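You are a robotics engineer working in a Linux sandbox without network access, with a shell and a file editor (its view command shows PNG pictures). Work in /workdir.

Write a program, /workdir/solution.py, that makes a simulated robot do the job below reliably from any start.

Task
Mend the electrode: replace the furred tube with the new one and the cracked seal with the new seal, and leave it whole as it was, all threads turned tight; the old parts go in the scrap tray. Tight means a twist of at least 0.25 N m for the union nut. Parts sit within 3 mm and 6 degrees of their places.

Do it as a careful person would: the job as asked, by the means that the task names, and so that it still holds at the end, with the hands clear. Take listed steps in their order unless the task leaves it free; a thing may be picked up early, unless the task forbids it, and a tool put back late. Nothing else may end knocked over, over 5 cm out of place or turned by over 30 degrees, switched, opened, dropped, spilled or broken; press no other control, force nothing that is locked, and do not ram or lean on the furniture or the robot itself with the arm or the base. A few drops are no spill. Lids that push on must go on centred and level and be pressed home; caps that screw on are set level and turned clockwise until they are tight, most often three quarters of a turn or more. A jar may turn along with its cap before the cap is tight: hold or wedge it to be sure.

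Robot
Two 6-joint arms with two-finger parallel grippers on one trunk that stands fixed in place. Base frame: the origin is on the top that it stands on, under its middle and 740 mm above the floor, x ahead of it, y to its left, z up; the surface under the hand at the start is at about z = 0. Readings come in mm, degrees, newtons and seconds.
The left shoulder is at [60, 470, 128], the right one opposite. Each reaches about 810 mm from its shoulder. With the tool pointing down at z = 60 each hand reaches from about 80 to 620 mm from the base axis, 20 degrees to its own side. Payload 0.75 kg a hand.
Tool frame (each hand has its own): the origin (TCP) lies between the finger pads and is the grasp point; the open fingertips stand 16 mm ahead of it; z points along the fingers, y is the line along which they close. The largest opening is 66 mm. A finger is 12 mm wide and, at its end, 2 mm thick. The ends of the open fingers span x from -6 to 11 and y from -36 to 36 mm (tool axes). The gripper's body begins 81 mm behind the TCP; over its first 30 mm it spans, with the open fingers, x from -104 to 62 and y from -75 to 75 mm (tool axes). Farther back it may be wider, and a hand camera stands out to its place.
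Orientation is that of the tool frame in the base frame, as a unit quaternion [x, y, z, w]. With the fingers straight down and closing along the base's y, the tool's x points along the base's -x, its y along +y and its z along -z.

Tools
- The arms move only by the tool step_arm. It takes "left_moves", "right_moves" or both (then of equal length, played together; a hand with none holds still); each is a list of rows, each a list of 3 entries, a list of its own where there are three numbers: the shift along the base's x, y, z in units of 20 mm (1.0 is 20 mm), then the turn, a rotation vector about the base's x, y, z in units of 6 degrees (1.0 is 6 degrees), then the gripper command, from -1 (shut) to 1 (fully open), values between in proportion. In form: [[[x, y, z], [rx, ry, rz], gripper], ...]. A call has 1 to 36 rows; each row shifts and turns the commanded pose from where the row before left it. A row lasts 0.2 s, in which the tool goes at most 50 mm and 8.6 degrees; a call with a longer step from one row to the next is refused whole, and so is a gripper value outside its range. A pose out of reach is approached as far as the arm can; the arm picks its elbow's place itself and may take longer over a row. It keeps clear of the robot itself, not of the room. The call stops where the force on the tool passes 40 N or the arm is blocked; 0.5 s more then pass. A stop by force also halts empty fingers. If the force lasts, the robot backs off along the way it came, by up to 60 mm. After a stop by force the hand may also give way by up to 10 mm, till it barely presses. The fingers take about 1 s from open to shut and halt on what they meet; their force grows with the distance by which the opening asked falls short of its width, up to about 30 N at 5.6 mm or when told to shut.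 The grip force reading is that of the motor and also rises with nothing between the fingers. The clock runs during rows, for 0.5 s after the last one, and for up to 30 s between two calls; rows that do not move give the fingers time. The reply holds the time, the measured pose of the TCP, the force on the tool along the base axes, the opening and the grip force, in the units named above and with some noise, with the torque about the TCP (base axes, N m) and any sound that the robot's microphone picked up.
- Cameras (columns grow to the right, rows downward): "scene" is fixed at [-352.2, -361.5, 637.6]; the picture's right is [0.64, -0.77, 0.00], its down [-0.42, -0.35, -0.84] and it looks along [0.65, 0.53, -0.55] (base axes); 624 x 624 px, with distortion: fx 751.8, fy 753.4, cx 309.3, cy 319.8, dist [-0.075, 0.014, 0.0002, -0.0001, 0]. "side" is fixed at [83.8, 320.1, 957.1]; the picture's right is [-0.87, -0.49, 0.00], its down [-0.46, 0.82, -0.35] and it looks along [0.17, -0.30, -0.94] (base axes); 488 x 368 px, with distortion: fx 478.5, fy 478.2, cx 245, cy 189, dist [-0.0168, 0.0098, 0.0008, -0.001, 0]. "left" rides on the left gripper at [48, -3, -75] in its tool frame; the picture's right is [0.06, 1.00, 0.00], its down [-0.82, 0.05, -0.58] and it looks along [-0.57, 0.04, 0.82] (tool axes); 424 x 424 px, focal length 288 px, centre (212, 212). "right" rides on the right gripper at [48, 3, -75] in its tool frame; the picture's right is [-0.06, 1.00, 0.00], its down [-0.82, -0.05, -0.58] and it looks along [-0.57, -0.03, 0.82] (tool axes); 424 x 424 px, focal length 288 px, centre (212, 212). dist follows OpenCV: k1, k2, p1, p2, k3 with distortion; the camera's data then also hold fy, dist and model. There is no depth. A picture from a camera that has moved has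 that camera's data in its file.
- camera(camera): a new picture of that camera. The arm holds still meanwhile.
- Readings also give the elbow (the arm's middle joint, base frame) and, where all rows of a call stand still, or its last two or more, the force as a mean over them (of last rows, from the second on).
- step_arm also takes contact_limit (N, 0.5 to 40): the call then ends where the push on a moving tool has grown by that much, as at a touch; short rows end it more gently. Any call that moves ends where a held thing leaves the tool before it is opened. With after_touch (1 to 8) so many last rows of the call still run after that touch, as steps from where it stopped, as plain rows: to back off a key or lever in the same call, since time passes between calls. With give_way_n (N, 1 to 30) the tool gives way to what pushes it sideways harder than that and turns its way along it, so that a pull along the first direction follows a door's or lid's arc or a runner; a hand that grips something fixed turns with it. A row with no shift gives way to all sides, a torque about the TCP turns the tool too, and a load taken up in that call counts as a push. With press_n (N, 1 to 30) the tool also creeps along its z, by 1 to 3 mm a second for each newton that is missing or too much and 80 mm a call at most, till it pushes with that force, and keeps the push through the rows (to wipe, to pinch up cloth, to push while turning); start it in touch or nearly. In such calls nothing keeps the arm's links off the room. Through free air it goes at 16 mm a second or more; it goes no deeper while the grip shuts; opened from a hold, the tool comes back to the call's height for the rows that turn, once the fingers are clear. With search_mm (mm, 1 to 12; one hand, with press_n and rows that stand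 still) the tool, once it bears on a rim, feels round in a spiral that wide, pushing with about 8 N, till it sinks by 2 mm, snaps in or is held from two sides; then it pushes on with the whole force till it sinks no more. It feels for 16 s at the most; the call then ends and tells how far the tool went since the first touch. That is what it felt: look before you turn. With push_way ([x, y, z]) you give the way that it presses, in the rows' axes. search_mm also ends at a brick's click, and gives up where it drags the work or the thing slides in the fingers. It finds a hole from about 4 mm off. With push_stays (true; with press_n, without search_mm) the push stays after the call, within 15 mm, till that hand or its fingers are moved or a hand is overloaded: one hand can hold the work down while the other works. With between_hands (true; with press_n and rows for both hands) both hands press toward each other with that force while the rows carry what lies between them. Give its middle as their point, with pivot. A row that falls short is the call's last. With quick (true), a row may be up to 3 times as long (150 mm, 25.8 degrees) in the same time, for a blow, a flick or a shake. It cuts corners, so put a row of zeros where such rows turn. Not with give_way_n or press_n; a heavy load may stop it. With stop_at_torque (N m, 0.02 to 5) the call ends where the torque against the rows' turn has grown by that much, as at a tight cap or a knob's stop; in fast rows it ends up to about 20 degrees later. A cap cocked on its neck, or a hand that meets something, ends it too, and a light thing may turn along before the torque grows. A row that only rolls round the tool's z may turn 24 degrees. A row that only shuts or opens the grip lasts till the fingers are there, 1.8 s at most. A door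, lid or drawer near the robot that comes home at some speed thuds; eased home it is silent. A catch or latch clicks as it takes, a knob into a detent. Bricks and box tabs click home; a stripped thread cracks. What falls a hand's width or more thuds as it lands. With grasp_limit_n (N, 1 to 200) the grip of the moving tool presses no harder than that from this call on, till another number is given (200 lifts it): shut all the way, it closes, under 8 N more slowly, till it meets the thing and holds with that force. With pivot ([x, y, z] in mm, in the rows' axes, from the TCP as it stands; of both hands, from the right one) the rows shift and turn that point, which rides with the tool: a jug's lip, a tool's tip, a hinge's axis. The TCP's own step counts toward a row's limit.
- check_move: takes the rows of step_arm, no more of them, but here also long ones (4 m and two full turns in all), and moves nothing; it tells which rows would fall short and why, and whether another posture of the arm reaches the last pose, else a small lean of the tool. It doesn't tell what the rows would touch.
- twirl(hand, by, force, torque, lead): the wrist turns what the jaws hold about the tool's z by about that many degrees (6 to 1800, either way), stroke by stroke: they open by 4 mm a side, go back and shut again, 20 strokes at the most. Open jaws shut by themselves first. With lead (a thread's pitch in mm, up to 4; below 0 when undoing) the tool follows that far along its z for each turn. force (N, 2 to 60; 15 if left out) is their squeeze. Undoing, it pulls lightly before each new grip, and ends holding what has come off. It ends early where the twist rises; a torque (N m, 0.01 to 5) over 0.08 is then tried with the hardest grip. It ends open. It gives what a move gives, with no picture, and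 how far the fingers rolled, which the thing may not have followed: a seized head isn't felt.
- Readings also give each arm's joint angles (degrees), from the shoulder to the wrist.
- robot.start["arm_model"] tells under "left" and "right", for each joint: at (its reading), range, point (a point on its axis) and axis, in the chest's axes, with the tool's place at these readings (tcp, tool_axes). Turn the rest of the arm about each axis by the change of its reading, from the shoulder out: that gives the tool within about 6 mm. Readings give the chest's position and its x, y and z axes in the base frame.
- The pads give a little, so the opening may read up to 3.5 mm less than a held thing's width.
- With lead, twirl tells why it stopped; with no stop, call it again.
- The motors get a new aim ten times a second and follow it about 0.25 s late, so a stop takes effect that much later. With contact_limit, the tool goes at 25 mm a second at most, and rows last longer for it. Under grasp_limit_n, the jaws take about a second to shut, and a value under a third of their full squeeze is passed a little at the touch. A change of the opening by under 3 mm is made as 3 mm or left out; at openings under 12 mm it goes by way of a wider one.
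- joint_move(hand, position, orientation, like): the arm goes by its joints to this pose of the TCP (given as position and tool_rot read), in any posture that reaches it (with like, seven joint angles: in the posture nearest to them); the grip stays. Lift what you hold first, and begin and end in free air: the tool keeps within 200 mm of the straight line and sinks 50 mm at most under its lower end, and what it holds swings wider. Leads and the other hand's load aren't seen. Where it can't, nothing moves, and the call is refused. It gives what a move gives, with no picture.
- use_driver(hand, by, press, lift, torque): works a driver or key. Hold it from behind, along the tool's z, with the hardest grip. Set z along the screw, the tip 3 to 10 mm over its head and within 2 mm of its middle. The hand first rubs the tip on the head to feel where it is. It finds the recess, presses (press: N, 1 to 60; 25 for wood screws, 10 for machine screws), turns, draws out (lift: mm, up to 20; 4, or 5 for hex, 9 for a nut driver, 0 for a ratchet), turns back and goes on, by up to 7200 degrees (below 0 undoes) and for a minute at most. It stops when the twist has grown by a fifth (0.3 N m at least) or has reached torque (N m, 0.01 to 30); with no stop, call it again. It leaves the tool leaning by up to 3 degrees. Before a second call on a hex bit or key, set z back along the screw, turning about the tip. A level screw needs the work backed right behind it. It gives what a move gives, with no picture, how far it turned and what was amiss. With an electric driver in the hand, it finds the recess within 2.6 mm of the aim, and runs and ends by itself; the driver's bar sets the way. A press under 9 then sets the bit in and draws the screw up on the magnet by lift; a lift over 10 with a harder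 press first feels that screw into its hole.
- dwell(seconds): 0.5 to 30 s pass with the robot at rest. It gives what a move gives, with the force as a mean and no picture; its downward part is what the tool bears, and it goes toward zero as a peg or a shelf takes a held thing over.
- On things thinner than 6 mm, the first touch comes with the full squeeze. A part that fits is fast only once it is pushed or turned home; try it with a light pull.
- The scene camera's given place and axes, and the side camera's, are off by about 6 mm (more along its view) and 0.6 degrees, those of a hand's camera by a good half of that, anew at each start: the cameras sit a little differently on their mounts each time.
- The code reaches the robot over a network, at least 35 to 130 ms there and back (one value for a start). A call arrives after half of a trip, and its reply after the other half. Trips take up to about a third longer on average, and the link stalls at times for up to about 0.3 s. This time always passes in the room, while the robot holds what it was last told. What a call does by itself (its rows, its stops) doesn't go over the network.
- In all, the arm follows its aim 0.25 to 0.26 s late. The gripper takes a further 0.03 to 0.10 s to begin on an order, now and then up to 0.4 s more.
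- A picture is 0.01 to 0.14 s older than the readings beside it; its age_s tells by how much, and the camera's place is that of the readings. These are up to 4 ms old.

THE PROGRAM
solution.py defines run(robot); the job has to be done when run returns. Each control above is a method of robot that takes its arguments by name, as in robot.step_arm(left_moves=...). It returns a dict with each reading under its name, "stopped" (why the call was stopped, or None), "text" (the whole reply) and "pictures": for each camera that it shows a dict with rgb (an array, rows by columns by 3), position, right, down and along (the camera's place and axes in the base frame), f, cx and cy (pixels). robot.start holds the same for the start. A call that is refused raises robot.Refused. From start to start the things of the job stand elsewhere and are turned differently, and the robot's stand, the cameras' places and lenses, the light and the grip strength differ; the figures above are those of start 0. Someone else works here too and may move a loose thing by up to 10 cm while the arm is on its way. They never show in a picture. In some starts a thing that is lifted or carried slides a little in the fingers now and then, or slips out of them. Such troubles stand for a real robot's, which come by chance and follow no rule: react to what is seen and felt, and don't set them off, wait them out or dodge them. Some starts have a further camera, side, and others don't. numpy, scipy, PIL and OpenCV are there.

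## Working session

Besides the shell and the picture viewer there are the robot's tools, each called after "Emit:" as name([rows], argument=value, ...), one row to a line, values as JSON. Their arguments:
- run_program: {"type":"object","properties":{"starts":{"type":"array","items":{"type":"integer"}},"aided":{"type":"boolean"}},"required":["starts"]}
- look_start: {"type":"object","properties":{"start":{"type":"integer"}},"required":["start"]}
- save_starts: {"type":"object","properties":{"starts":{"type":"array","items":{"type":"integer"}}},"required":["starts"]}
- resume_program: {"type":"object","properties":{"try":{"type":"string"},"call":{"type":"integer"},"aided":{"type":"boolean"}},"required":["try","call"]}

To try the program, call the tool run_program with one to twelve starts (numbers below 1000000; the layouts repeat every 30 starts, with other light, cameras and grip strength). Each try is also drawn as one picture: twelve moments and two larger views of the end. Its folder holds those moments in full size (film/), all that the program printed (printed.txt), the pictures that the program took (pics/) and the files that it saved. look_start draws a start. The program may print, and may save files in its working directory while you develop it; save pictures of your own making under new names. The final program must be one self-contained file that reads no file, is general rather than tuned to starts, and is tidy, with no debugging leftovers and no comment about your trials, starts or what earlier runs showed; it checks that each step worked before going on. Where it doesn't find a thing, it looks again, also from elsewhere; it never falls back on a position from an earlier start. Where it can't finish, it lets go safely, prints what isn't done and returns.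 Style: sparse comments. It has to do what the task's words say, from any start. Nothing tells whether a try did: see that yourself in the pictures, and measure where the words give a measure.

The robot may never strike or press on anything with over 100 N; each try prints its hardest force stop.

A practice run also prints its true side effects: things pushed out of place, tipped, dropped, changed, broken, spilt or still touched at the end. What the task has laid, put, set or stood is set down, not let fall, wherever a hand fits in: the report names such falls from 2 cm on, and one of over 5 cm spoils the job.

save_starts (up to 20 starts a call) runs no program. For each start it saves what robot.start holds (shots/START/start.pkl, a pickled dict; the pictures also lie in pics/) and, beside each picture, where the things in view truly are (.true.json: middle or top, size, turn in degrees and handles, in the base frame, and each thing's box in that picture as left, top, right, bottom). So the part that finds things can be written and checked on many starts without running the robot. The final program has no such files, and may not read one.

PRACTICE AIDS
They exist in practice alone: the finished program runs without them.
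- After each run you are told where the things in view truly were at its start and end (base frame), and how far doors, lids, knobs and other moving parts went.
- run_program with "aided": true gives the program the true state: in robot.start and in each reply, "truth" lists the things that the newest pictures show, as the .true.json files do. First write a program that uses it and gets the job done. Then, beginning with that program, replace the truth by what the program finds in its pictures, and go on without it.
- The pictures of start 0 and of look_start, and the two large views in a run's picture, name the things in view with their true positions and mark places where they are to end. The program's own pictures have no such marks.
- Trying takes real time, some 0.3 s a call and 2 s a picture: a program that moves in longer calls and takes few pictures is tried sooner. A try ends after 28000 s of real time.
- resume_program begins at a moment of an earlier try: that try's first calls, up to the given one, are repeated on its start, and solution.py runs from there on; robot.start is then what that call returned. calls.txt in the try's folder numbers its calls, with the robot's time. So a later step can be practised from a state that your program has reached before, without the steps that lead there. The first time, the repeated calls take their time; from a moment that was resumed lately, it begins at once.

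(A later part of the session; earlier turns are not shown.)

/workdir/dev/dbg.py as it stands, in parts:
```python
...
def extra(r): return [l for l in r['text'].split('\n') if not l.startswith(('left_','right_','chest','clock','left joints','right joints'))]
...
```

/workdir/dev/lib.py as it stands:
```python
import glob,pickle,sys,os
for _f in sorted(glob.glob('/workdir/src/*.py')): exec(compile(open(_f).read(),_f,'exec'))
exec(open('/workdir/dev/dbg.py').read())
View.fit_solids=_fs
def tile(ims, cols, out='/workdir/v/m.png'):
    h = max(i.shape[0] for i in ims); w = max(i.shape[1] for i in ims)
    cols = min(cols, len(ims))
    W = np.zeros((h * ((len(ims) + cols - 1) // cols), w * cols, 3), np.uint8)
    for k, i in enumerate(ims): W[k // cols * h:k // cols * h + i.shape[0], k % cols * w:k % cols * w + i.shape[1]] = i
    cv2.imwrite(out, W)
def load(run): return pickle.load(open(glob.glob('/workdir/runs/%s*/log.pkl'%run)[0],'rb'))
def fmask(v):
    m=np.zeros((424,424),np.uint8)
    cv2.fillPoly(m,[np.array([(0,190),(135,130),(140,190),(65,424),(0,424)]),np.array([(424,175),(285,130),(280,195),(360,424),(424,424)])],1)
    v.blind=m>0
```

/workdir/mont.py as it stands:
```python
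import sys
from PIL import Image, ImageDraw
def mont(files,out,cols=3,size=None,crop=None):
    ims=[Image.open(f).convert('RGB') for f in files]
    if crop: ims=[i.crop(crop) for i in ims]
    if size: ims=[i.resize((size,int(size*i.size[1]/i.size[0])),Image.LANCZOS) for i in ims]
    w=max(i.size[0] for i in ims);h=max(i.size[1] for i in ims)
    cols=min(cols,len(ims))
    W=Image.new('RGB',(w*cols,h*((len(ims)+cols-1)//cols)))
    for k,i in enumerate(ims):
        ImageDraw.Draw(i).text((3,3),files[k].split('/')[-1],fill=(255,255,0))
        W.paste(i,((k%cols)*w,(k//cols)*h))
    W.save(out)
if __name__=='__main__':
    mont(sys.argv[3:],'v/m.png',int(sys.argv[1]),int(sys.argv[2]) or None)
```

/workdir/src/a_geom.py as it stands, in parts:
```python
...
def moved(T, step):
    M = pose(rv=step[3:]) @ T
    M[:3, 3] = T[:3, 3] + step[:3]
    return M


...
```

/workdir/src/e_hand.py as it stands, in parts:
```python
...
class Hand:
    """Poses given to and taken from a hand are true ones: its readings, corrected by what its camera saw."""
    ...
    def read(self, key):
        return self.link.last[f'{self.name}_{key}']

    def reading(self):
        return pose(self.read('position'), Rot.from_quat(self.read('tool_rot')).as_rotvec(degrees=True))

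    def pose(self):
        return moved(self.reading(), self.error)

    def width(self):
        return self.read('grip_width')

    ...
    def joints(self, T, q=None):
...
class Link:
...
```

```bash
cd /workdir; cat runs/015_start0/notes.txt | sed -n '/ down /,$p' | sed "s/'tube \[3[^']*', //; s/, 'seal \[3[^']*'//; s/'shank \[\(299\|300\).0, 33[^']*', //;s/'nut \[\(299\|300\).0, 33[^']*', //; s/\.0,/,/g; s/\.0\]/]/g" | cut -c1-260 | grep -v None
```

```text
82 down 34.6 6.5 [345.55, -90.5, 21.53] [6.8, -14.5, 14.2] [0.47, 0.29, 0.02] [] ['new tube [190, -62, 49] t0', 'new seal [190, -112, 17] t0', 'nut [299, 332, 31] t0']
84 open 45.4 0.0 [345.15, -91.4, 24.43] [-5.4, 11.4, -2.4] [-0.31, -0.18, 0.03] [] ['new tube [190, -62, 49] t0', 'new seal [190, -112, 17] t0', 'nut [299, 332, 31] t0']
86 SECOND HALF
88 sight True [-4.82, -6.36, 1.9, -2.52, -0.12, -0.79]  ['new tube [190, -62, 49] t0', 'new seal [190, -112, 17] t0', 'shank [300, 332, 53] t0']
90 sight True [-5.05, -6.55, 2.51, -2.4, -0.13, -0.88]  ['new tube [190, -62, 49] t0', 'new seal [190, -112, 17] t0', 'shank [300, 332, 53] t0']
93 grip 7.6 29.8 [191.25, -65.05, 74.11] [-3.1, 11.9, -0.9] [-0.39, -0.07, -0.02] [] ['new tube [190, -62, 49] t0', 'new seal [190, -112, 17] t0', 'nut [299, 332, 31] t0']
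95 held 0.86 49 [0.88, 0.35, -2.09, 0.05, -0.55, 0]
95 sight True [-4.75, -6.88, 1.75, -2.18, 0.11, -0.89] [189.85, -62.09, 37.18] ['new tube [190, -63, 79] t1', 'new seal [190, -112, 17] t0', 'shank [300, 332, 53] t0']
98 held 0.62 34 [0.09, 0.29, -0.29, -0.3, -0.02, -0]
98 sight True [-5.96, -5.65, 1.46, -2.19, -1.35, -0.84] [209.85, 98.67, 99.43] ['new tube [212, 97, 139] t2', 'new seal [190, -112, 17] t0', 'tube [304, -103, 9] t90']
101 held 0.64 36 [-0.17, -0.1, -0.11, 0.12, -0.18, 0]
101 sight True [-5.42, -5.48, 1.53, -2.28, -1.24, -0.71] [211.2, 100.86, 92.62] ['new tube [213, 100, 133] t2', 'new seal [190, -112, 17] t0', 'shank [300, 332, 53] t0']
103 held 0.76 47 [1.66, -0.04, 0.46, 0.02, 1.36, 0]
103 sight True [-4.51, -6.1, 1.07, -2.12, -0.82, -0.89] [209.3, 102.87, 66.21] ['new tube [211, 100, 107] t2', 'new seal [190, -112, 17] t0', 'shank [300, 332, 53] t0']
107 held 0.93 52 [-1.25, 0.14, -0.68, -0.12, -1.2, -0]
107 sight True [-4.66, -5.8, 1.49, -2.23, -0.86, -0.85] [210.53, 98.66, 69.07] ['new tube [211, 98, 109] t0', 'new seal [190, -112, 17] t0', 'tube [304, -103, 9] t90']
108 in 62 7.6 29.8 [211.94, 94.9, 126.49] [-3.6, 6.5, 0.1] [-0.03, -0.04, -0.01] [] ['new tube [211, 98, 101] t1', 'new seal [190, -112, 17] t0', 'tube [304, -103, 9] t90']
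108 [209.94, 99.59, 60.96]
109 in 55 7.6 30.1 [212.14, 95, 121.79] [0.9, -1.2, 5.3] [0.32, 0.19, 0.03] [] ['new tube [211, 98, 96] t2', 'new seal [190, -112, 17] t0', 'tube [304, -103, 9] t90']
109 [210.14, 99.69, 56.26]
110 in 48 7.6 30.2 [212.24, 95.1, 111.99] [1, -1.9, 6] [0.37, 0.17, 0] [] ['new tube [211, 99, 86] t2', 'new seal [190, -112, 17] t0', 'tube [304, -103, 9] t90']
110 [210.12, 99.86, 46.46]
111 in 41 7.6 30.1 [212.24, 95.4, 108.19] [-0.1, -3.4, 11.9] [0.46, 0.23, 0.02] [] ['new tube [211, 99, 82] t2', 'new seal [190, -112, 17] t0', 'tube [304, -103, 9] t90']
111 [210.23, 100.09, 42.66]
112 in 36 7.6 29.8 [212.84, 94, 107.69] [1.4, -4.3, 19.7] [0.49, 0.18, -0.02] [] ['new tube [212, 98, 82] t4', 'new seal [190, -112, 17] t0', 'tube [304, -103, 9] t90']
112 [211.18, 97.81, 42.09]
113 held 0.46 34 [4.86, 0.01, -1.05, -0.07, 3.96, -0]
113 sight True [-4.49, -6.37, 1.34, -1.98, -0.73, -1.03] [211.21, 97.53, 41.97] ['new tube [212, 98, 82] t4', 'new seal [190, -112, 17] t0', 'tube [304, -103, 9] t90']
115 open 65.9 0.2 [212.71, 93.03, 107.64] [0.1, -0.4, 1] [0.06, -0.05, 0.04] [] ['new tube [210, 100, 83] t0', 'new seal [190, -112, 17] t0', 'tube [304, -103, 9] t90']
116 sight True [-4.33, -5.83, 1.41, -2.36, -0.79, -0.88]  ['new tube [210, 100, 83] t0', 'new seal [190, -112, 17] t0', 'shank [300, 332, 53] t0']
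120 sight True [-4.76, -6.89, 3.69, -2.48, 0, -0.79]  ['new tube [210, 100, 83] t0', 'new seal [190, -112, 17] t0', 'tube [304, -103, 9] t90']
122 sight True [-5.25, -6.89, 3.74, -2.31, -0.26, -0.8]  ['new tube [210, 100, 83] t0', 'new seal [190, -112, 17] t0', 'shank [300, 332, 53] t0']
135 grip 0.0 14.9 [191.25, -117.39, 37.84] [1, 0.2, 3.2] [0.26, 0.07, -0.01] [] ['new tube [210, 100, 83] t0', 'new seal [190, -112, 17] t0', 'nut [299, 332, 31] t0']
137 held 0.09 8 [-0.09, 0.65, 0.72, -0.5, -1.63, 0]
137 sight True [-5.66, -6.5, 3.29, -2.76, -0.43, -0.91] [189.31, -111.56, 54.11] ['new tube [210, 100, 83] t0', 'new seal [190, -112, 17] t0', 'tube [304, -103, 9] t90']
140 held 0.05 5 [0.94, -0.44, -0.02, 0.22, 0.95, -0]
140 sight True [-5.2, -5.16, 2.29, -2.27, -1.21, -0.92] [210.33, 99.23, 141.4] ['new tube [210, 100, 83] t0', 'new seal [190, -112, 17] t0', 'tube [304, -103, 9] t90']
143 STOP step_arm stopped in row 8 (left hand): the force on the tool passed its limit at 41 N (the readings are from after the stop); the commanded pose is now the measured one
144 held 0.02 2 [-0.04, 0.07, 0.13, -0.05, -0.35, -0]
144 sight True [-4.73, -5.42, 2.91, -2.25, -1.05, -0.78] [213.05, 90.55, 118.17] ['new tube [211, 97, 83] t5', 'new seal [190, -112, 17] t0', 'tube [304, -103, 9] t90']
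146 STOP step_arm stopped in row 1 (left hand): the force on the tool passed its limit at 40 N (the readings are from after the stop); the commanded pose is now the measured one
147 held 0.03 3 [0.66, 0.38, 0.22, -0.18, -0.18, 0]
147 sight True [-5.15, -4.93, 3.25, -2.44, -1.33, -0.68] [213.22, 90.7, 118.31] ['new tube [212, 97, 83] t5', 'new seal [190, -112, 17] t0', 'tube [304, -103, 9] t90']
148 STOP step_arm stopped in row 13 (left hand): the force on the tool passed its limit at 43 N (the readings are from after the stop); the commanded pose is now the measured one
148 down 0.0 14.5 [214.15, 86.47, 142.45] [-1.5, 4.6, 2.4] [-0.26, -0.09, -0.03] ['stops so far: 3, the hardest at 43 N', 'stopped in row 13 (left hand): the force on the tool passed its limit at 43 N (the readings are from after the stop); the commanded pose 
149 held 0.03 3 [0.57, -0.22, 0.06, 0.08, 0.17, -0]
149 sight True [-5.71, -4.57, 3.46, -2.53, -1.6, -0.77] [212.51, 89.54, 118.36] ['new tube [211, 97, 83] t5', 'new seal [190, -112, 17] t0', 'tube [304, -103, 9] t90']
151 open 65.9 0.0 [214.29, 86.73, 143.06] [1.8, -1.8, -1.2] [0.29, 0.2, 0.03] ['stops so far: 3, the hardest at 43 N'] ['new tube [210, 100, 83] t0', 'new seal [190, -112, 17] t0', 'tube [304, -103, 9] t90']
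152 sight True [-4.4, -5.25, 3.06, -2.42, -1.02, -0.97]  ['new tube [210, 100, 83] t0', 'new seal [190, -112, 17] t0', 'shank [300, 332, 53] t0']
154 sight True [-4.79, -4.08, 3.69, -2.34, -0.99, -0.85]  ['new tube [210, 100, 83] t0', 'new seal [190, -112, 17] t0', 'shank [300, 332, 53] t0']
157 sight True [-1.3, -2.43, -0.43, -1.48, -1.6, -0.94]  ['new tube [210, 100, 83] t0', 'new seal [190, -112, 17] t0', 'shank [300, 332, 53] t0']
159 sight True [-1.31, -2.45, -0.31, -1.51, -1.78, -0.92]  ['new tube [210, 100, 83] t0', 'new seal [190, -112, 17] t0', 'shank [300, 332, 53] t0']
173 held 0.17 16 [1.98, -0.76, -0.08, 0.27, 1.52, 0]
173 sight True [-0.07, -2.79, 0.42, -1.25, -1.34, -0.81] [301.38, 331.25, 44.83] ['new tube [210, 100, 83] t0', 'new seal [190, -112, 17] t0', 'shank [300, 332, 53] t0']
176 held 0.16 15 [1.61, -0.9, 0.14, 0.11, 0.85, -0]
176 sight True [-5.9, -5.54, 1.27, -2.06, -1.14, -1] [209.44, 97.85, 137.38] ['new tube [210, 100, 83] t0', 'new seal [190, -112, 17] t0', 'shank [300, 332, 53] t0']
180 held 0.17 15 [-2.33, -0.11, 0.43, -0.34, -1.37, -0]
180 sight True [-6.46, -5.95, 0.84, -2.02, -1.35, -0.97] [210.28, 99.8, 130.36] ['new tube [210, 100, 83] t0', 'new seal [190, -112, 17] t0', 'shank [300, 332, 53] t0']
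182 held 0.18 17 [1.54, 2.75, 0.22, -1.94, 0.82, 0]
182 sight True [-6.2, -5.36, 1.28, -2.15, -1.41, -0.78] [211.95, 99.73, 117.79] ['new tube [210, 100, 83] t0', 'new seal [190, -112, 17] t0', 'shank [300, 332, 53] t0']
182 head 120 18.7 29.7 [212, 98.24, 217.18] [6.9, -14.8, 4] [0.33, 0.25, -0.01] ['stops so far: 3, the hardest at 43 N'] ['new tube [210, 100, 83] t0', 'new seal [190, -112, 17] t0', 'nut [299, 332, 31] t0']
184 held 0.25 23 [0.34, 2.17, -0.53, -1.66, -0.25, -0]
184 sight True [-6.04, -4.88, 1.79, -2.27, -1.29, -0.84] [211.78, 98.8, 102.2] ['new tube [210, 100, 83] t0', 'new seal [190, -112, 17] t0', 'shank [300, 332, 53] t0']
184 head 105 18.7 29.9 [211.66, 98.02, 201.59] [5.4, -12.2, 3.3] [0.3, 0.23, -0.03] ['stops so far: 3, the hardest at 43 N'] ['new tube [210, 100, 83] t0', 'new seal [190, -112, 17] t0', 'nut [299, 332, 31] t0']
186 held 0.27 25 [-1.1, 1.33, 0.14, -1.14, -0.76, 0]
186 sight True [-5.96, -5.19, 1.74, -2.28, -1.28, -0.76] [211.9, 98.3, 93.14] ['new tube [210, 100, 83] t0', 'new seal [190, -112, 17] t0', 'shank [300, 332, 53] t0']
186 head 92 18.7 30.1 [211.74, 97.81, 192.54] [1.5, -2.2, 5.4] [0.32, 0.23, 0.01] ['stops so far: 3, the hardest at 43 N'] ['new tube [210, 100, 83] t0', 'new seal [190, -112, 17] t0', 'nut [299, 332, 31] t0']
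190 head 80 18.7 30.6 [210.04, 100.91, 177.74] [1.9, -1.5, 5.2] [0.32, 0.22, 0.03] ['stops so far: 3, the hardest at 43 N'] ['new tube [210, 100, 83] t0', 'new seal [190, -112, 17] t0', 'nut [299, 332, 31] t0']
190 [209.61, 102.29, 78.35]
191 head 72 18.7 29.6 [210.54, 100.51, 169.64] [1.7, -0.8, 4.9] [0.3, 0.22, -0.02] ['stops so far: 3, the hardest at 43 N'] ['new tube [210, 100, 83] t0', 'new seal [190, -112, 17] t0', 'nut [299, 332, 31] t0']
191 [209.89, 102.28, 70.26]
192 head 63 18.7 30.1 [210.54, 100.71, 162.54] [1.3, 0.3, 5.7] [0.34, 0.22, 0] ['stops so far: 3, the hardest at 43 N'] ['new tube [210, 100, 83] t0', 'new seal [190, -112, 17] t0', 'nut [299, 332, 31] t0']
192 [209.89, 102.48, 63.16]
194 open 65.9 0.0 [211.04, 102.21, 162.84] [-1.9, 5.4, -4.4] [-0.41, -0.08, 0.03] ['stops so far: 3, the hardest at 43 N'] ['new tube [210, 99, 83] t0', 'new seal [190, -112, 17] t0', 'nut [299, 332, 31] t0']
198 sight True [-5.86, -6.08, 1.2, -2.12, -1.74, -0.78]  ['new tube [210, 99, 83] t0', 'new seal [190, -112, 17] t0', 'shank [300, 332, 53] t0']
213 stroke 7.6 29.8 [210.44, 100.22, 110.9] [1.7, -3.4, 0.1] [0.04, -0.03, 0.02] ['stops so far: 3, the hardest at 43 N'] ['new tube [212, 100, 83] t2', 'new seal [190, -112, 17] t0', 'nut [299, 332, 31] t0']
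217 stroke 7.6 30.2 [210.24, 100.32, 110.5] [1.3, -3.5, 0.2] [0.01, 0.01, -0.03] ['stops so far: 3, the hardest at 43 N'] ['new tube [212, 100, 83] t2', 'new seal [190, -112, 17] t0', 'nut [299, 332, 31] t0']
221 stroke 7.6 30.3 [209.94, 100.52, 110.8] [1.7, -4, 1.1] [0.06, -0.06, -0.01] ['stops so far: 3, the hardest at 43 N'] ['new tube [211, 100, 83] t3', 'new seal [190, -112, 17] t0', 'nut [299, 332, 31] t0']
225 150 150.5 0.03 ['stops so far: 3, the hardest at 43 N'] [(31, 101.0)]
226 140 139.9 0.03 ['stops so far: 3, the hardest at 43 N'] [(31, 101.0)]
227 130 130.0 0.03 ['stops so far: 3, the hardest at 43 N'] [(31, 101.0)]
228 120 120.1 0.04 ['stops so far: 3, the hardest at 43 N'] [(31, 101.0)]
229 110 110.1 0.02 ['stops so far: 3, the hardest at 43 N'] [(31, 101.0)]
230 100 99.9 0.03 ['stops so far: 3, the hardest at 43 N'] [(31, 101.0)]
231 90 89.9 0.04 ['stops so far: 3, the hardest at 43 N'] [(31, 101.0)]
232 80 80.3 0.06 ['stops so far: 3, the hardest at 43 N'] [(31, 101.0)]
233 70 69.9 0.06 ['stops so far: 3, the hardest at 43 N'] [(31, 101.0)]
234 60 60.2 0.03 ['stops so far: 3, the hardest at 43 N'] [(31, 101.0)]
235 50 49.9 0.04 ['stops so far: 3, the hardest at 43 N'] [(31, 101.0)]
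236 40 39.8 -0.02 ['stops so far: 3, the hardest at 43 N'] [(31, 101.0)]
237 30 30.0 0.03 ['stops so far: 3, the hardest at 43 N'] [(31, 101.0)]
238 20 20.3 0.02 ['stops so far: 3, the hardest at 43 N'] [(31, 101.0)]
239 10 9.7 0.0 ['stops so far: 3, the hardest at 43 N'] [(31, 101.0)]
240 0 -0.1 0.01 ['stops so far: 3, the hardest at 43 N'] [(31, 101.0)]
241 -10 -9.6 0.04 ['stops so far: 3, the hardest at 43 N'] [(31, 101.0)]
242 -20 -20.3 0.04 ['stops so far: 3, the hardest at 43 N'] [(31, 101.0)]
243 -30 -29.7 0.01 ['stops so far: 3, the hardest at 43 N'] [(31, 101.0)]
244 -40 -40.1 0.0 ['stops so far: 3, the hardest at 43 N'] [(31, 101.0)]
245 -50 -49.7 0.07 ['stops so far: 3, the hardest at 43 N'] [(31, 101.0)]
246 -60 -60.3 0.04 ['stops so far: 3, the hardest at 43 N'] [(31, 101.0)]
247 -70 -69.9 0.08 ['stops so far: 3, the hardest at 43 N'] [(31, 101.0)]
248 -80 -80.2 0.02 ['stops so far: 3, the hardest at 43 N'] [(31, 101.0)]
249 -90 -90.0 0.06 ['stops so far: 3, the hardest at 43 N'] [(31, 101.0)]
250 -100 -100.0 0.03 ['stops so far: 3, the hardest at 43 N'] [(31, 101.0)]
251 -110 -110.2 0.01 ['stops so far: 3, the hardest at 43 N'] [(31, 101.0)]
252 -120 -120.0 0.01 ['stops so far: 3, the hardest at 43 N'] [(31, 101.0)]
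253 -130 -130.0 0.0 ['stops so far: 3, the hardest at 43 N'] [(31, 101.0)]
254 -140 -140.0 0.02 ['stops so far: 3, the hardest at 43 N'] [(31, 101.0)]
255 -150 -150.1 0.01 ['stops so far: 3, the hardest at 43 N'] [(31, 101.0)]
259 150 150.6 0.05 ['stops so far: 3, the hardest at 43 N'] [(31, 101.0)]
260 140 140.0 0.05 ['stops so far: 3, the hardest at 43 N'] [(31, 101.0)]
261 130 130.1 0.06 ['stops so far: 3, the hardest at 43 N'] [(31, 101.0)]
262 120 119.9 0.01 ['stops so far: 3, the hardest at 43 N'] [(31, 101.0)]
263 110 109.7 0.04 ['stops so far: 3, the hardest at 43 N'] [(31, 101.0)]
264 100 100.3 0.06 ['stops so far: 3, the hardest at 43 N'] [(31, 101.0)]
265 90 90.0 0.09 ['stops so far: 3, the hardest at 43 N'] [(31, 101.0)]
266 80 79.8 0.03 ['stops so far: 3, the hardest at 43 N'] [(31, 101.0)]
267 70 70.4 0.07 ['stops so far: 3, the hardest at 43 N'] [(31, 101.0)]
268 60 60.1 0.03 ['stops so far: 3, the hardest at 43 N'] [(31, 101.0)]
269 50 49.6 0.04 ['stops so far: 3, the hardest at 43 N'] [(31, 101.0)]
270 40 40.1 0.07 ['stops so far: 3, the hardest at 43 N'] [(31, 101.0)]
271 30 30.1 0.07 ['stops so far: 3, the hardest at 43 N'] [(31, 101.0)]
272 20 20.1 0.0 ['stops so far: 3, the hardest at 43 N'] [(31, 101.0)]
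273 10 9.9 0.04 ['stops so far: 3, the hardest at 43 N'] [(31, 101.0)]
274 0 -0.1 0.01 ['stops so far: 3, the hardest at 43 N'] [(31, 101.0)]
275 -10 -9.7 0.06 ['stops so far: 3, the hardest at 43 N'] [(31, 101.0)]
276 -20 -20.3 0.03 ['stops so far: 3, the hardest at 43 N'] [(31, 101.0)]
277 -30 -29.9 0.05 ['stops so far: 3, the hardest at 43 N'] [(31, 101.0)]
278 -40 -40.1 0.04 ['stops so far: 3, the hardest at 43 N'] [(31, 101.0)]
279 -50 -50.3 0.01 ['stops so far: 3, the hardest at 43 N'] [(31, 101.0)]
280 -60 -59.6 -0.02 ['stops so far: 3, the hardest at 43 N'] [(31, 101.0)]
281 -70 -70.2 0.06 ['stops so far: 3, the hardest at 43 N'] [(31, 101.0)]
282 -80 -79.9 0.04 ['stops so far: 3, the hardest at 43 N'] [(31, 101.0)]
283 -90 -90.0 0.06 ['stops so far: 3, the hardest at 43 N'] [(31, 101.0)]
284 -100 -99.8 0.06 ['stops so far: 3, the hardest at 43 N'] [(31, 101.0)]
285 -110 -110.3 -0.02 ['stops so far: 3, the hardest at 43 N'] [(31, 101.0)]
286 -120 -120.2 0.01 ['stops so far: 3, the hardest at 43 N'] [(31, 101.0)]
287 -130 -129.9 0.03 ['stops so far: 3, the hardest at 43 N'] [(31, 101.0)]
288 -140 -140.0 0.07 ['stops so far: 3, the hardest at 43 N'] [(31, 101.0)]
289 -150 -150.0 0.03 ['stops so far: 3, the hardest at 43 N'] [(31, 101.0)]
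293 scene ['new tube [210, 101, 83] t0', 'new seal [190, -112, 17] t0', 'tray [325, -105, 13] t0']
```

```bash
cd /workdir/dev; cat > tr.py <<'E'
from lib import *
np.set_printoptions(precision=1,suppress=True,linewidth=250)
run,name,a,b=sys.argv[1],sys.argv[2],int(sys.argv[3]),int(sys.argv[4])
log=load(run)
class RB: start=log[0][2]
link=Link(RB); L=Hand(link,name); cmd=L.reading()
for i,(n,kw,r) in enumerate(log[1:b+1],1):
    if 'left_position' in r: link.last=r
    for row in kw.get(name+'_moves',[]): cmd=moved(cmd,np.r_[np.array(row[0])*20,np.array(row[1])*6])
    if n=='joint_move' and kw['hand']==name: cmd=pose(kw['position'],Rot.from_quat(kw['orientation']).as_rotvec(degrees=True))
    if r.get('stopped') or 'out of reach' in r['text']: cmd=L.reading()
    if i>=a:
        q=L.joints(L.reading())
        if n=='camera': print(i,'camera',kw['camera'])
        else: print(i,len(kw.get(name+'_moves',[])),L.reading()[:3,3],'q',q,'e',np.array2string(L.joints(cmd)-q,precision=2),'F',np.array(L.read('ft_force')),L.width(),L.read('grasp_force'),[(t['name'][-5:],t['centre'],t['tilt']) for t in r.get('truth',[]) if 'centre' in t and any(k in t['name'] for k in sys.argv[5:])],r.get('stopped') or '',[l for l in extra(r) if 'stops so far' not in l] or '')
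E
python tr.py 015_start0 left 121 136 'new seal'; python tr.py 015_start0 left 157 173 tip shank; python tr.py 015_start0 left 31 43 tip shank
```

```text
121 5 [ 193.4 -105.    21.4] q [77.1 58.1 34.7 -0.6 86.   0.5] e [-0.16 -3.04 -0.3   0.1  -0.33 -0.41] F [  6.3 -30.2  -1.8] 65.9 0.1 [(' seal', [190.0, -112.0, 17.0], 0)]  
122 camera left
123 2 [ 194.3 -105.7   16.1] q [76.9 57.9 36.  -0.2 84.3  0.3] e [-0.19 -2.87 -0.14  0.13 -0.33 -0.37] F [  6.1 -28.1  -1. ] 65.9 0.1 [(' seal', [190.0, -112.0, 17.0], 0)]  
124 1 [ 196.1 -106.9   26.5] q [76.9 58.  34.  -0.6 86.   0.3] e [ 0.09 -0.92 -1.07 -0.04  0.08 -0.15] F [-3.8 17.7 -3.3] 65.9 0.0 [(' seal', [190.0, -112.0, 17.0], 0)]  
125 1 [ 196.4 -109.9   31.2] q [76.9 58.  33.1 -0.5 86.1  0.3] e [ 0.07 -0.93  0.48  0.3  -0.84 -0.15] F [-5.9 25.  -1.7] 65.9 0.1 [(' seal', [190.0, -112.0, 17.0], 0)]  
126 1 [ 195.9 -107.7   22.5] q [76.9 58.1 34.5 -0.6 85.3  0.3] e [ 0.05 -1.03 -0.48  0.17  0.08 -0.19] F [-1.1  5.   0.3] 65.9 0.0 [(' seal', [190.0, -112.0, 17.0], 0)]  
127 1 [ 196.  -107.9   28.3] q [76.9 58.1 33.4 -0.6 86.4  0.3] e [ 0.08 -0.91 -0.87  0.32  0.21 -0.13] F [-4.  19.7 -2.9] 65.9 0.1 [(' seal', [190.0, -112.0, 17.0], 0)]  
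128 1 [ 195.1 -107.2   23.6] q [76.9 58.1 34.3 -0.3 85.7  0.3] e [ 0.11 -0.88 -0.79  0.05  0.14 -0.11] F [-2.5 10.6 -1.1] 65.9 0.1 [(' seal', [190.0, -112.0, 17.0], 0)]  
129 1 [ 194.9 -106.9   26.1] q [76.9 58.2 33.7 -0.3 86.4  0.3] e [ 0.06 -0.97 -1.14 -0.32  0.21 -0.17] F [-4.1 18.4 -2.5] 65.9 0.1 [(' seal', [190.0, -112.0, 17.0], 0)]  
130 1 [ 196.7 -108.4   27.4] q [76.9 58.  33.7 -0.6 85.8  0.3] e [ 0.1  -0.76 -1.37 -0.09  0.57 -0.15] F [  4.  -13.1   3.1] 65.9 0.1 [(' seal', [190.0, -112.0, 17.0], 0)]  
131 1 [ 195.2 -107.9   26.1] q [76.9 58.2 33.5 -0.3 86.2  0.3] e [ 0.04 -1.13 -0.67  0.16  0.27 -0.17] F [  2.7 -12.8   3. ] 65.9 0.0 [(' seal', [190.0, -112.0, 17.0], 0)]  
132 1 [ 196.1 -106.6   24.5] q [76.9 58.1 34.1 -0.6 86.   0.3] e [ 0.1  -0.78 -1.96 -0.07  0.71 -0.14] F [-0.2  3.1 -1.4] 65.9 0.0 [(' seal', [190.0, -112.0, 17.0], 0)]  
133 1 [ 196.3 -108.5   30.6] q [76.9 58.3 32.6 -0.5 86.9  0.3] e [ 0.09 -1.08 -0.51  0.25 -0.19 -0.11] F [-3.7 14.6 -0.7] 65.9 0.0 [(' seal', [190.0, -112.0, 17.0], 0)]  
134 1 [ 196.1 -108.8   30.9] q [76.9 58.1 32.8 -0.5 86.6  0.4] e [ 0.05 -0.74 -1.14  0.04  0.22 -0.26] F [-5.5 20.8 -2.1] 65.9 0.0 [(' seal', [190.0, -112.0, 17.0], 0)]  
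135 3 [ 196.5 -110.5   34.1] q [77.  58.4 31.7 -0.6 87.2  0.4] e [ 0.01 -1.01 -0.    0.16 -0.31 -0.3 ] F [1.  0.2 3.2] 0.0 14.9 [(' seal', [190.0, -112.0, 17.0], 0)]  
136 5 [ 196.1 -110.3   74.7] q [77.  61.3 18.3 -0.7 97.8  0.3] e [ 0.01  1.25 -4.47  0.11  2.23 -0.36] F [-3.3 15.8 -2.5] 0.0 14.5 [(' seal', [190.0, -112.0, 17.0], 0)]  
157 camera left
158 6 [304.2 331.8 108.5] q [ 29.9  -8.8 123.5  -0.6  66.7   1. ] e [-0.41  0.99  0.53  0.38 -0.38 -0.46] F [-1.  -1.4  5.5] 65.9 0.1 [('shank', [300.0, 332.0, 53.0], 0), ('e tip', [300.0, 332.0, 102.0], 0)]  
159 camera left
160 1 [303.3 332.7 105.1] q [ 30.   -8.9 124.2  -0.9  65.9   1.4] e [-0.06 -0.57  0.32  0.22  0.01 -0.53] F [ 8.9 -3.8  0.3] 65.9 0.1 [('shank', [300.0, 332.0, 53.0], 0), ('e tip', [300.0, 332.0, 102.0], 0)]  
161 1 [300.7 332.5 105.2] q [ 30.2  -8.9 124.2  -0.7  66.5   1.4] e [-0.09 -0.63 -0.09  0.21  0.32 -0.12] F [ 2.  -0.5 -6. ] 65.9 0.1 [('shank', [300.0, 332.0, 53.0], 0), ('e tip', [300.0, 332.0, 102.0], 0)]  
162 1 [301.3 332.7 105.8] q [ 30.2  -8.9 124.1  -0.9  66.6   1.7] e [-0.5  -0.58 -0.02  0.34 -0.36 -0.43] F [-0.5 -0.6 -3.9] 65.9 0.1 [('shank', [300.0, 332.0, 53.0], 0), ('e tip', [300.0, 332.0, 102.0], 0)]  
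163 1 [302.7 333.4 105.1] q [ 29.9  -8.9 124.3  -0.8  66.1   1.2] e [-0.54 -0.56  0.37  0.55 -0.18 -0.61] F [ 9.1 -6.   1.8] 65.9 0.0 [('shank', [300.0, 332.0, 53.0], 0), ('e tip', [300.0, 332.0, 102.0], 0)]  
164 1 [300.3 333.9 105. ] q [ 30.   -9.  124.4  -0.7  66.6   1.4] e [-0.31 -0.56 -0.14  0.42  0.14 -0.5 ] F [ 3.8 -0.6 -6.2] 65.9 0.0 [('shank', [300.0, 332.0, 53.0], 0), ('e tip', [300.0, 332.0, 102.0], 0)]  
165 1 [301.  333.1 105.8] q [ 30.   -9.1 124.3  -0.7  66.4   1.4] e [-0.24 -0.48 -0.01  0.08 -0.45 -0.34] F [ 5.4 -3.2 -3.2] 65.9 0.1 [('shank', [300.0, 332.0, 53.0], 0), ('e tip', [300.0, 332.0, 102.0], 0)]  
166 1 [301.3 333.2 105.2] q [ 30.   -9.2 124.6  -0.8  66.    1.5] e [-0.2  -0.48  0.36  0.06 -0.37 -0.38] F [10.9 -5.2  0.4] 65.9 0.0 [('shank', [300.0, 332.0, 53.0], 0), ('e tip', [300.0, 332.0, 102.0], 0)]  
167 1 [300.9 333.6 106.6] q [ 30.2  -9.6 124.7  -1.   65.9   1.7] e [-0.3  -0.18 -0.17  0.21  0.36 -0.49] F [ 7.7 -2.6 -3.6] 65.9 0.1 [('shank', [300.0, 332.0, 53.0], 0), ('e tip', [300.0, 332.0, 102.0], 0)]  
168 1 [302.5 333.3 107.1] q [ 29.8  -9.  123.9  -0.7  66.7   1.1] e [-0.62  1.18 -0.52  0.58  0.31 -0.65] F [-8.6  3.5 -3. ] 65.9 0.1 [('shank', [300.0, 332.0, 53.0], 0), ('e tip', [300.0, 332.0, 102.0], 0)]  
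169 1 [301.9 333.5 105.1] q [ 29.8  -8.9 124.2  -0.5  66.4   1. ] e [-0.2  -0.41  0.59  0.18 -0.65 -0.24] F [ 7.4 -4.4  1.1] 65.9 0.1 [('shank', [300.0, 332.0, 53.0], 0), ('e tip', [300.0, 332.0, 102.0], 0)]  
170 1 [301.8 333.5 105. ] q [ 29.8  -8.9 124.3  -0.5  66.3   1. ] e [-0.29 -0.29 -0.02  0.33 -0.09 -0.39] F [ 2.  -0.3 -4.3] 65.9 0.0 [('shank', [300.0, 332.0, 53.0], 0), ('e tip', [300.0, 332.0, 102.0], 0)]  
171 3 [302.1 333.5 105.5] q [ 29.7  -9.  124.2  -0.5  66.3   0.9] e [-0.2  -0.21  0.    0.25 -0.05 -0.27] F [ 1.7 -1.1  0.1] 18.7 30.3 [('shank', [300.0, 331.0, 53.0], 0), ('e tip', [300.0, 331.0, 102.0], 0)]  ['heard: pop']
172 6 [302.1 333.1 143.8] q [ 29.8 -12.1 119.6  -0.5  73.5   1. ] e [-0.38 -0.76 -0.18  0.38  0.   -0.63] F [ 2.2 -0.8 -8.5] 18.7 29.9 [('shank', [300.0, 332.0, 53.0], 0), ('e tip', [300.0, 331.0, 140.0], 1)]  
173 camera left
31 7 [215.8 103.5 162. ] q [67.1  9.9 90.  -0.3 82.3 -0.1] e [ 0.02 -1.87 -1.01 -0.    0.43  0.04] F [-0.9 -1.  -7.3] 65.9 0.1 [('shank', [210.0, 100.0, 113.0], 0), ('e tip', [210.0, 100.0, 162.0], 0)]  
32 camera left
33 1 [215.4 103.6 164.3] q [67.1  9.8 89.6 -0.3 82.8 -0. ] e [-0.06 -0.78 -0.08  0.38 -0.31 -0.06] F [-0.8 -1.8  0.3] 65.9 0.1 [('shank', [210.0, 100.0, 113.0], 0), ('e tip', [210.0, 100.0, 162.0], 0)]  
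34 1 [216.1 102.5 164.2] q [67.1  9.9 89.6 -0.2 82.5 -0.1] e [ 0.06 -0.84  0.43  0.33 -0.81  0.07] F [ 0.3 -3.7  5. ] 65.9 0.1 [('shank', [210.0, 100.0, 113.0], 0), ('e tip', [210.0, 100.0, 162.0], 0)]  
35 1 [215.  103.6 162.2] q [67.1  9.8 90.1 -0.1 82.3 -0.1] e [-0.02 -0.72 -0.01  0.31 -0.17 -0.  ] F [ 1.7 -5.5  4.7] 65.9 0.0 [('shank', [210.0, 100.0, 113.0], 0), ('e tip', [210.0, 100.0, 162.0], 0)]  
36 1 [215.  103.5 162.2] q [67.1  9.8 90.  -0.1 82.3 -0.1] e [-0.01 -0.82 -0.45  0.13 -0.41 -0.01] F [-3.8  8.1 -2.6] 65.9 0.0 [('shank', [210.0, 100.0, 113.0], 0), ('e tip', [210.0, 100.0, 162.0], 0)]  
37 3 [215.3 102.7 162.8] q [67.1  9.9 89.9 -0.1 82.3 -0.1] e [ 0.01 -0.85 -0.28  0.1  -0.38  0.01] F [-3.1  8.  -0.1] 19.4 29.9 [('shank', [211.0, 99.0, 113.0], 0), ('e tip', [210.0, 99.0, 162.0], 0)]  
38 5 [215.9 101.  184. ] q [67.1  9.8 85.8 -0.  86.6 -0.1] e [-0.   -2.29 -0.8   0.1   0.   -0.  ] F [ -0.3   3.7 -11.6] 19.4 29.7 [('shank', [211.0, 98.0, 134.0], 1), ('e tip', [211.0, 97.0, 183.0], 1)]  
39 6 [215.8  99.7 237.9] q [67.2  9.8 75.5 -0.  96.8 -0. ] e [-0.07 -0.61 -0.96  0.04  0.35 -0.08] F [ -6.2  11.4 -12.8] 19.4 30.2 [('shank', [211.0, 98.0, 188.0], 1), ('e tip', [211.0, 97.0, 237.0], 1)]  
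40 12 [309.4 335.5 239.5] q [ 29.3 -13.5 102.4  -1.4  92.5   0. ] e [ 0.2  -2.33  0.16 -0.26 -0.25  0.35] F [10.5 -8.   0.3] 19.4 29.8 [('shank', [307.0, 336.0, 189.0], 2), ('e tip', [307.0, 334.0, 237.0], 2)]  
41 4 [306.7 335.3 153.8] q [ 29.7 -11.7 117.2  -1.5  76.1   0.9] e [ 0.34 -0.23 -0.08 -0.18 -0.4   0.23] F [0.7 1.6 1. ] 19.4 29.9 [('shank', [304.0, 335.0, 103.0], 2), ('e tip', [304.0, 333.0, 152.0], 2)]  
42 camera left
43 3 [301.9 334.1 131.1] q [ 29.3 -12.  122.1  -0.   70.    0.5] e [ 0.04 -2.3   0.08  0.06 -0.47 -0.18] F [12.  -7.6 -4.2] 19.4 30.1 [('shank', [300.0, 332.0, 80.0], 1), ('e tip', [299.0, 332.0, 129.0], 1)]  
```

```bash
cd /workdir; P=runs/015_start0; ls $P/*.jpg | tr '\n' ' '; python mont.py 3 640 $P/fit_0122*.jpg $P/fit_0159*.jpg $P/fit_0173*.jpg $P/fit_0095*.jpg
```

```text
runs/015_start0/fit_0005_001.jpg runs/015_start0/fit_0007_002.jpg runs/015_start0/fit_0032_003.jpg runs/015_start0/fit_0042_004.jpg runs/015_start0/fit_0042_005.jpg runs/015_start0/fit_0044_006.jpg runs/015_start0/fit_0044_007.jpg runs/015_start0/fit_0047_008.jpg runs/015_start0/fit_0047_009.jpg runs/015_start0/fit_0049_010.jpg runs/015_start0/fit_0049_011.jpg runs/015_start0/fit_0051_012.jpg runs/015_start0/fit_0051_013.jpg runs/015_start0/fit_0057_014.jpg runs/015_start0/fit_0071_015.jpg runs/015_start0/fit_0073_016.jpg runs/015_start0/fit_0088_017.jpg runs/015_start0/fit_0090_018.jpg runs/015_start0/fit_0095_019.jpg runs/015_start0/fit_0095_020.jpg runs/015_start0/fit_0098_021.jpg runs/015_start0/fit_0098_022.jpg runs/015_start0/fit_0101_023.jpg runs/015_start0/fit_0101_024.jpg runs/015_start0/fit_0103_025.jpg runs/015_start0/fit_0103_026.jpg runs/015_start0/fit_0107_027.jpg runs/015_start0/fit_0107_028.jpg runs/015_start0/fit_0113_029.jpg runs/015_start0/fit_0113_030.jpg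 runs/015_start0/fit_0116_031.jpg runs/015_start0/fit_0120_032.jpg runs/015_start0/fit_0122_033.jpg runs/015_start0/fit_0137_034.jpg runs/015_start0/fit_0137_035.jpg runs/015_start0/fit_0140_036.jpg runs/015_start0/fit_0140_037.jpg runs/015_start0/fit_0144_038.jpg runs/015_start0/fit_0144_039.jpg runs/015_start0/fit_0147_040.jpg runs/015_start0/fit_0147_041.jpg runs/015_start0/fit_0149_042.jpg runs/015_start0/fit_0149_043.jpg runs/015_start0/fit_0152_044.jpg runs/015_start0/fit_0154_045.jpg runs/015_start0/fit_0157_046.jpg runs/015_start0/fit_0159_047.jpg runs/015_start0/fit_0173_048.jpg runs/015_start0/fit_0173_049.jpg runs/015_start0/fit_0176_050.jpg runs/015_start0/fit_0176_051.jpg runs/015_start0/fit_0180_052.jpg runs/015_start0/fit_0180_053.jpg runs/015_start0/fit_0182_054.jpg runs/015_start0/fit_0182_055.jpg runs/015_start0/fit_0184_056.jpg runs/015_start0/fit_0184_057.jpg runs/015_start0/fit_0186_058.jpg runs/015_start0/fit_0186_059.jpg runs/015_start0/fit_0198_060.jpg 
```

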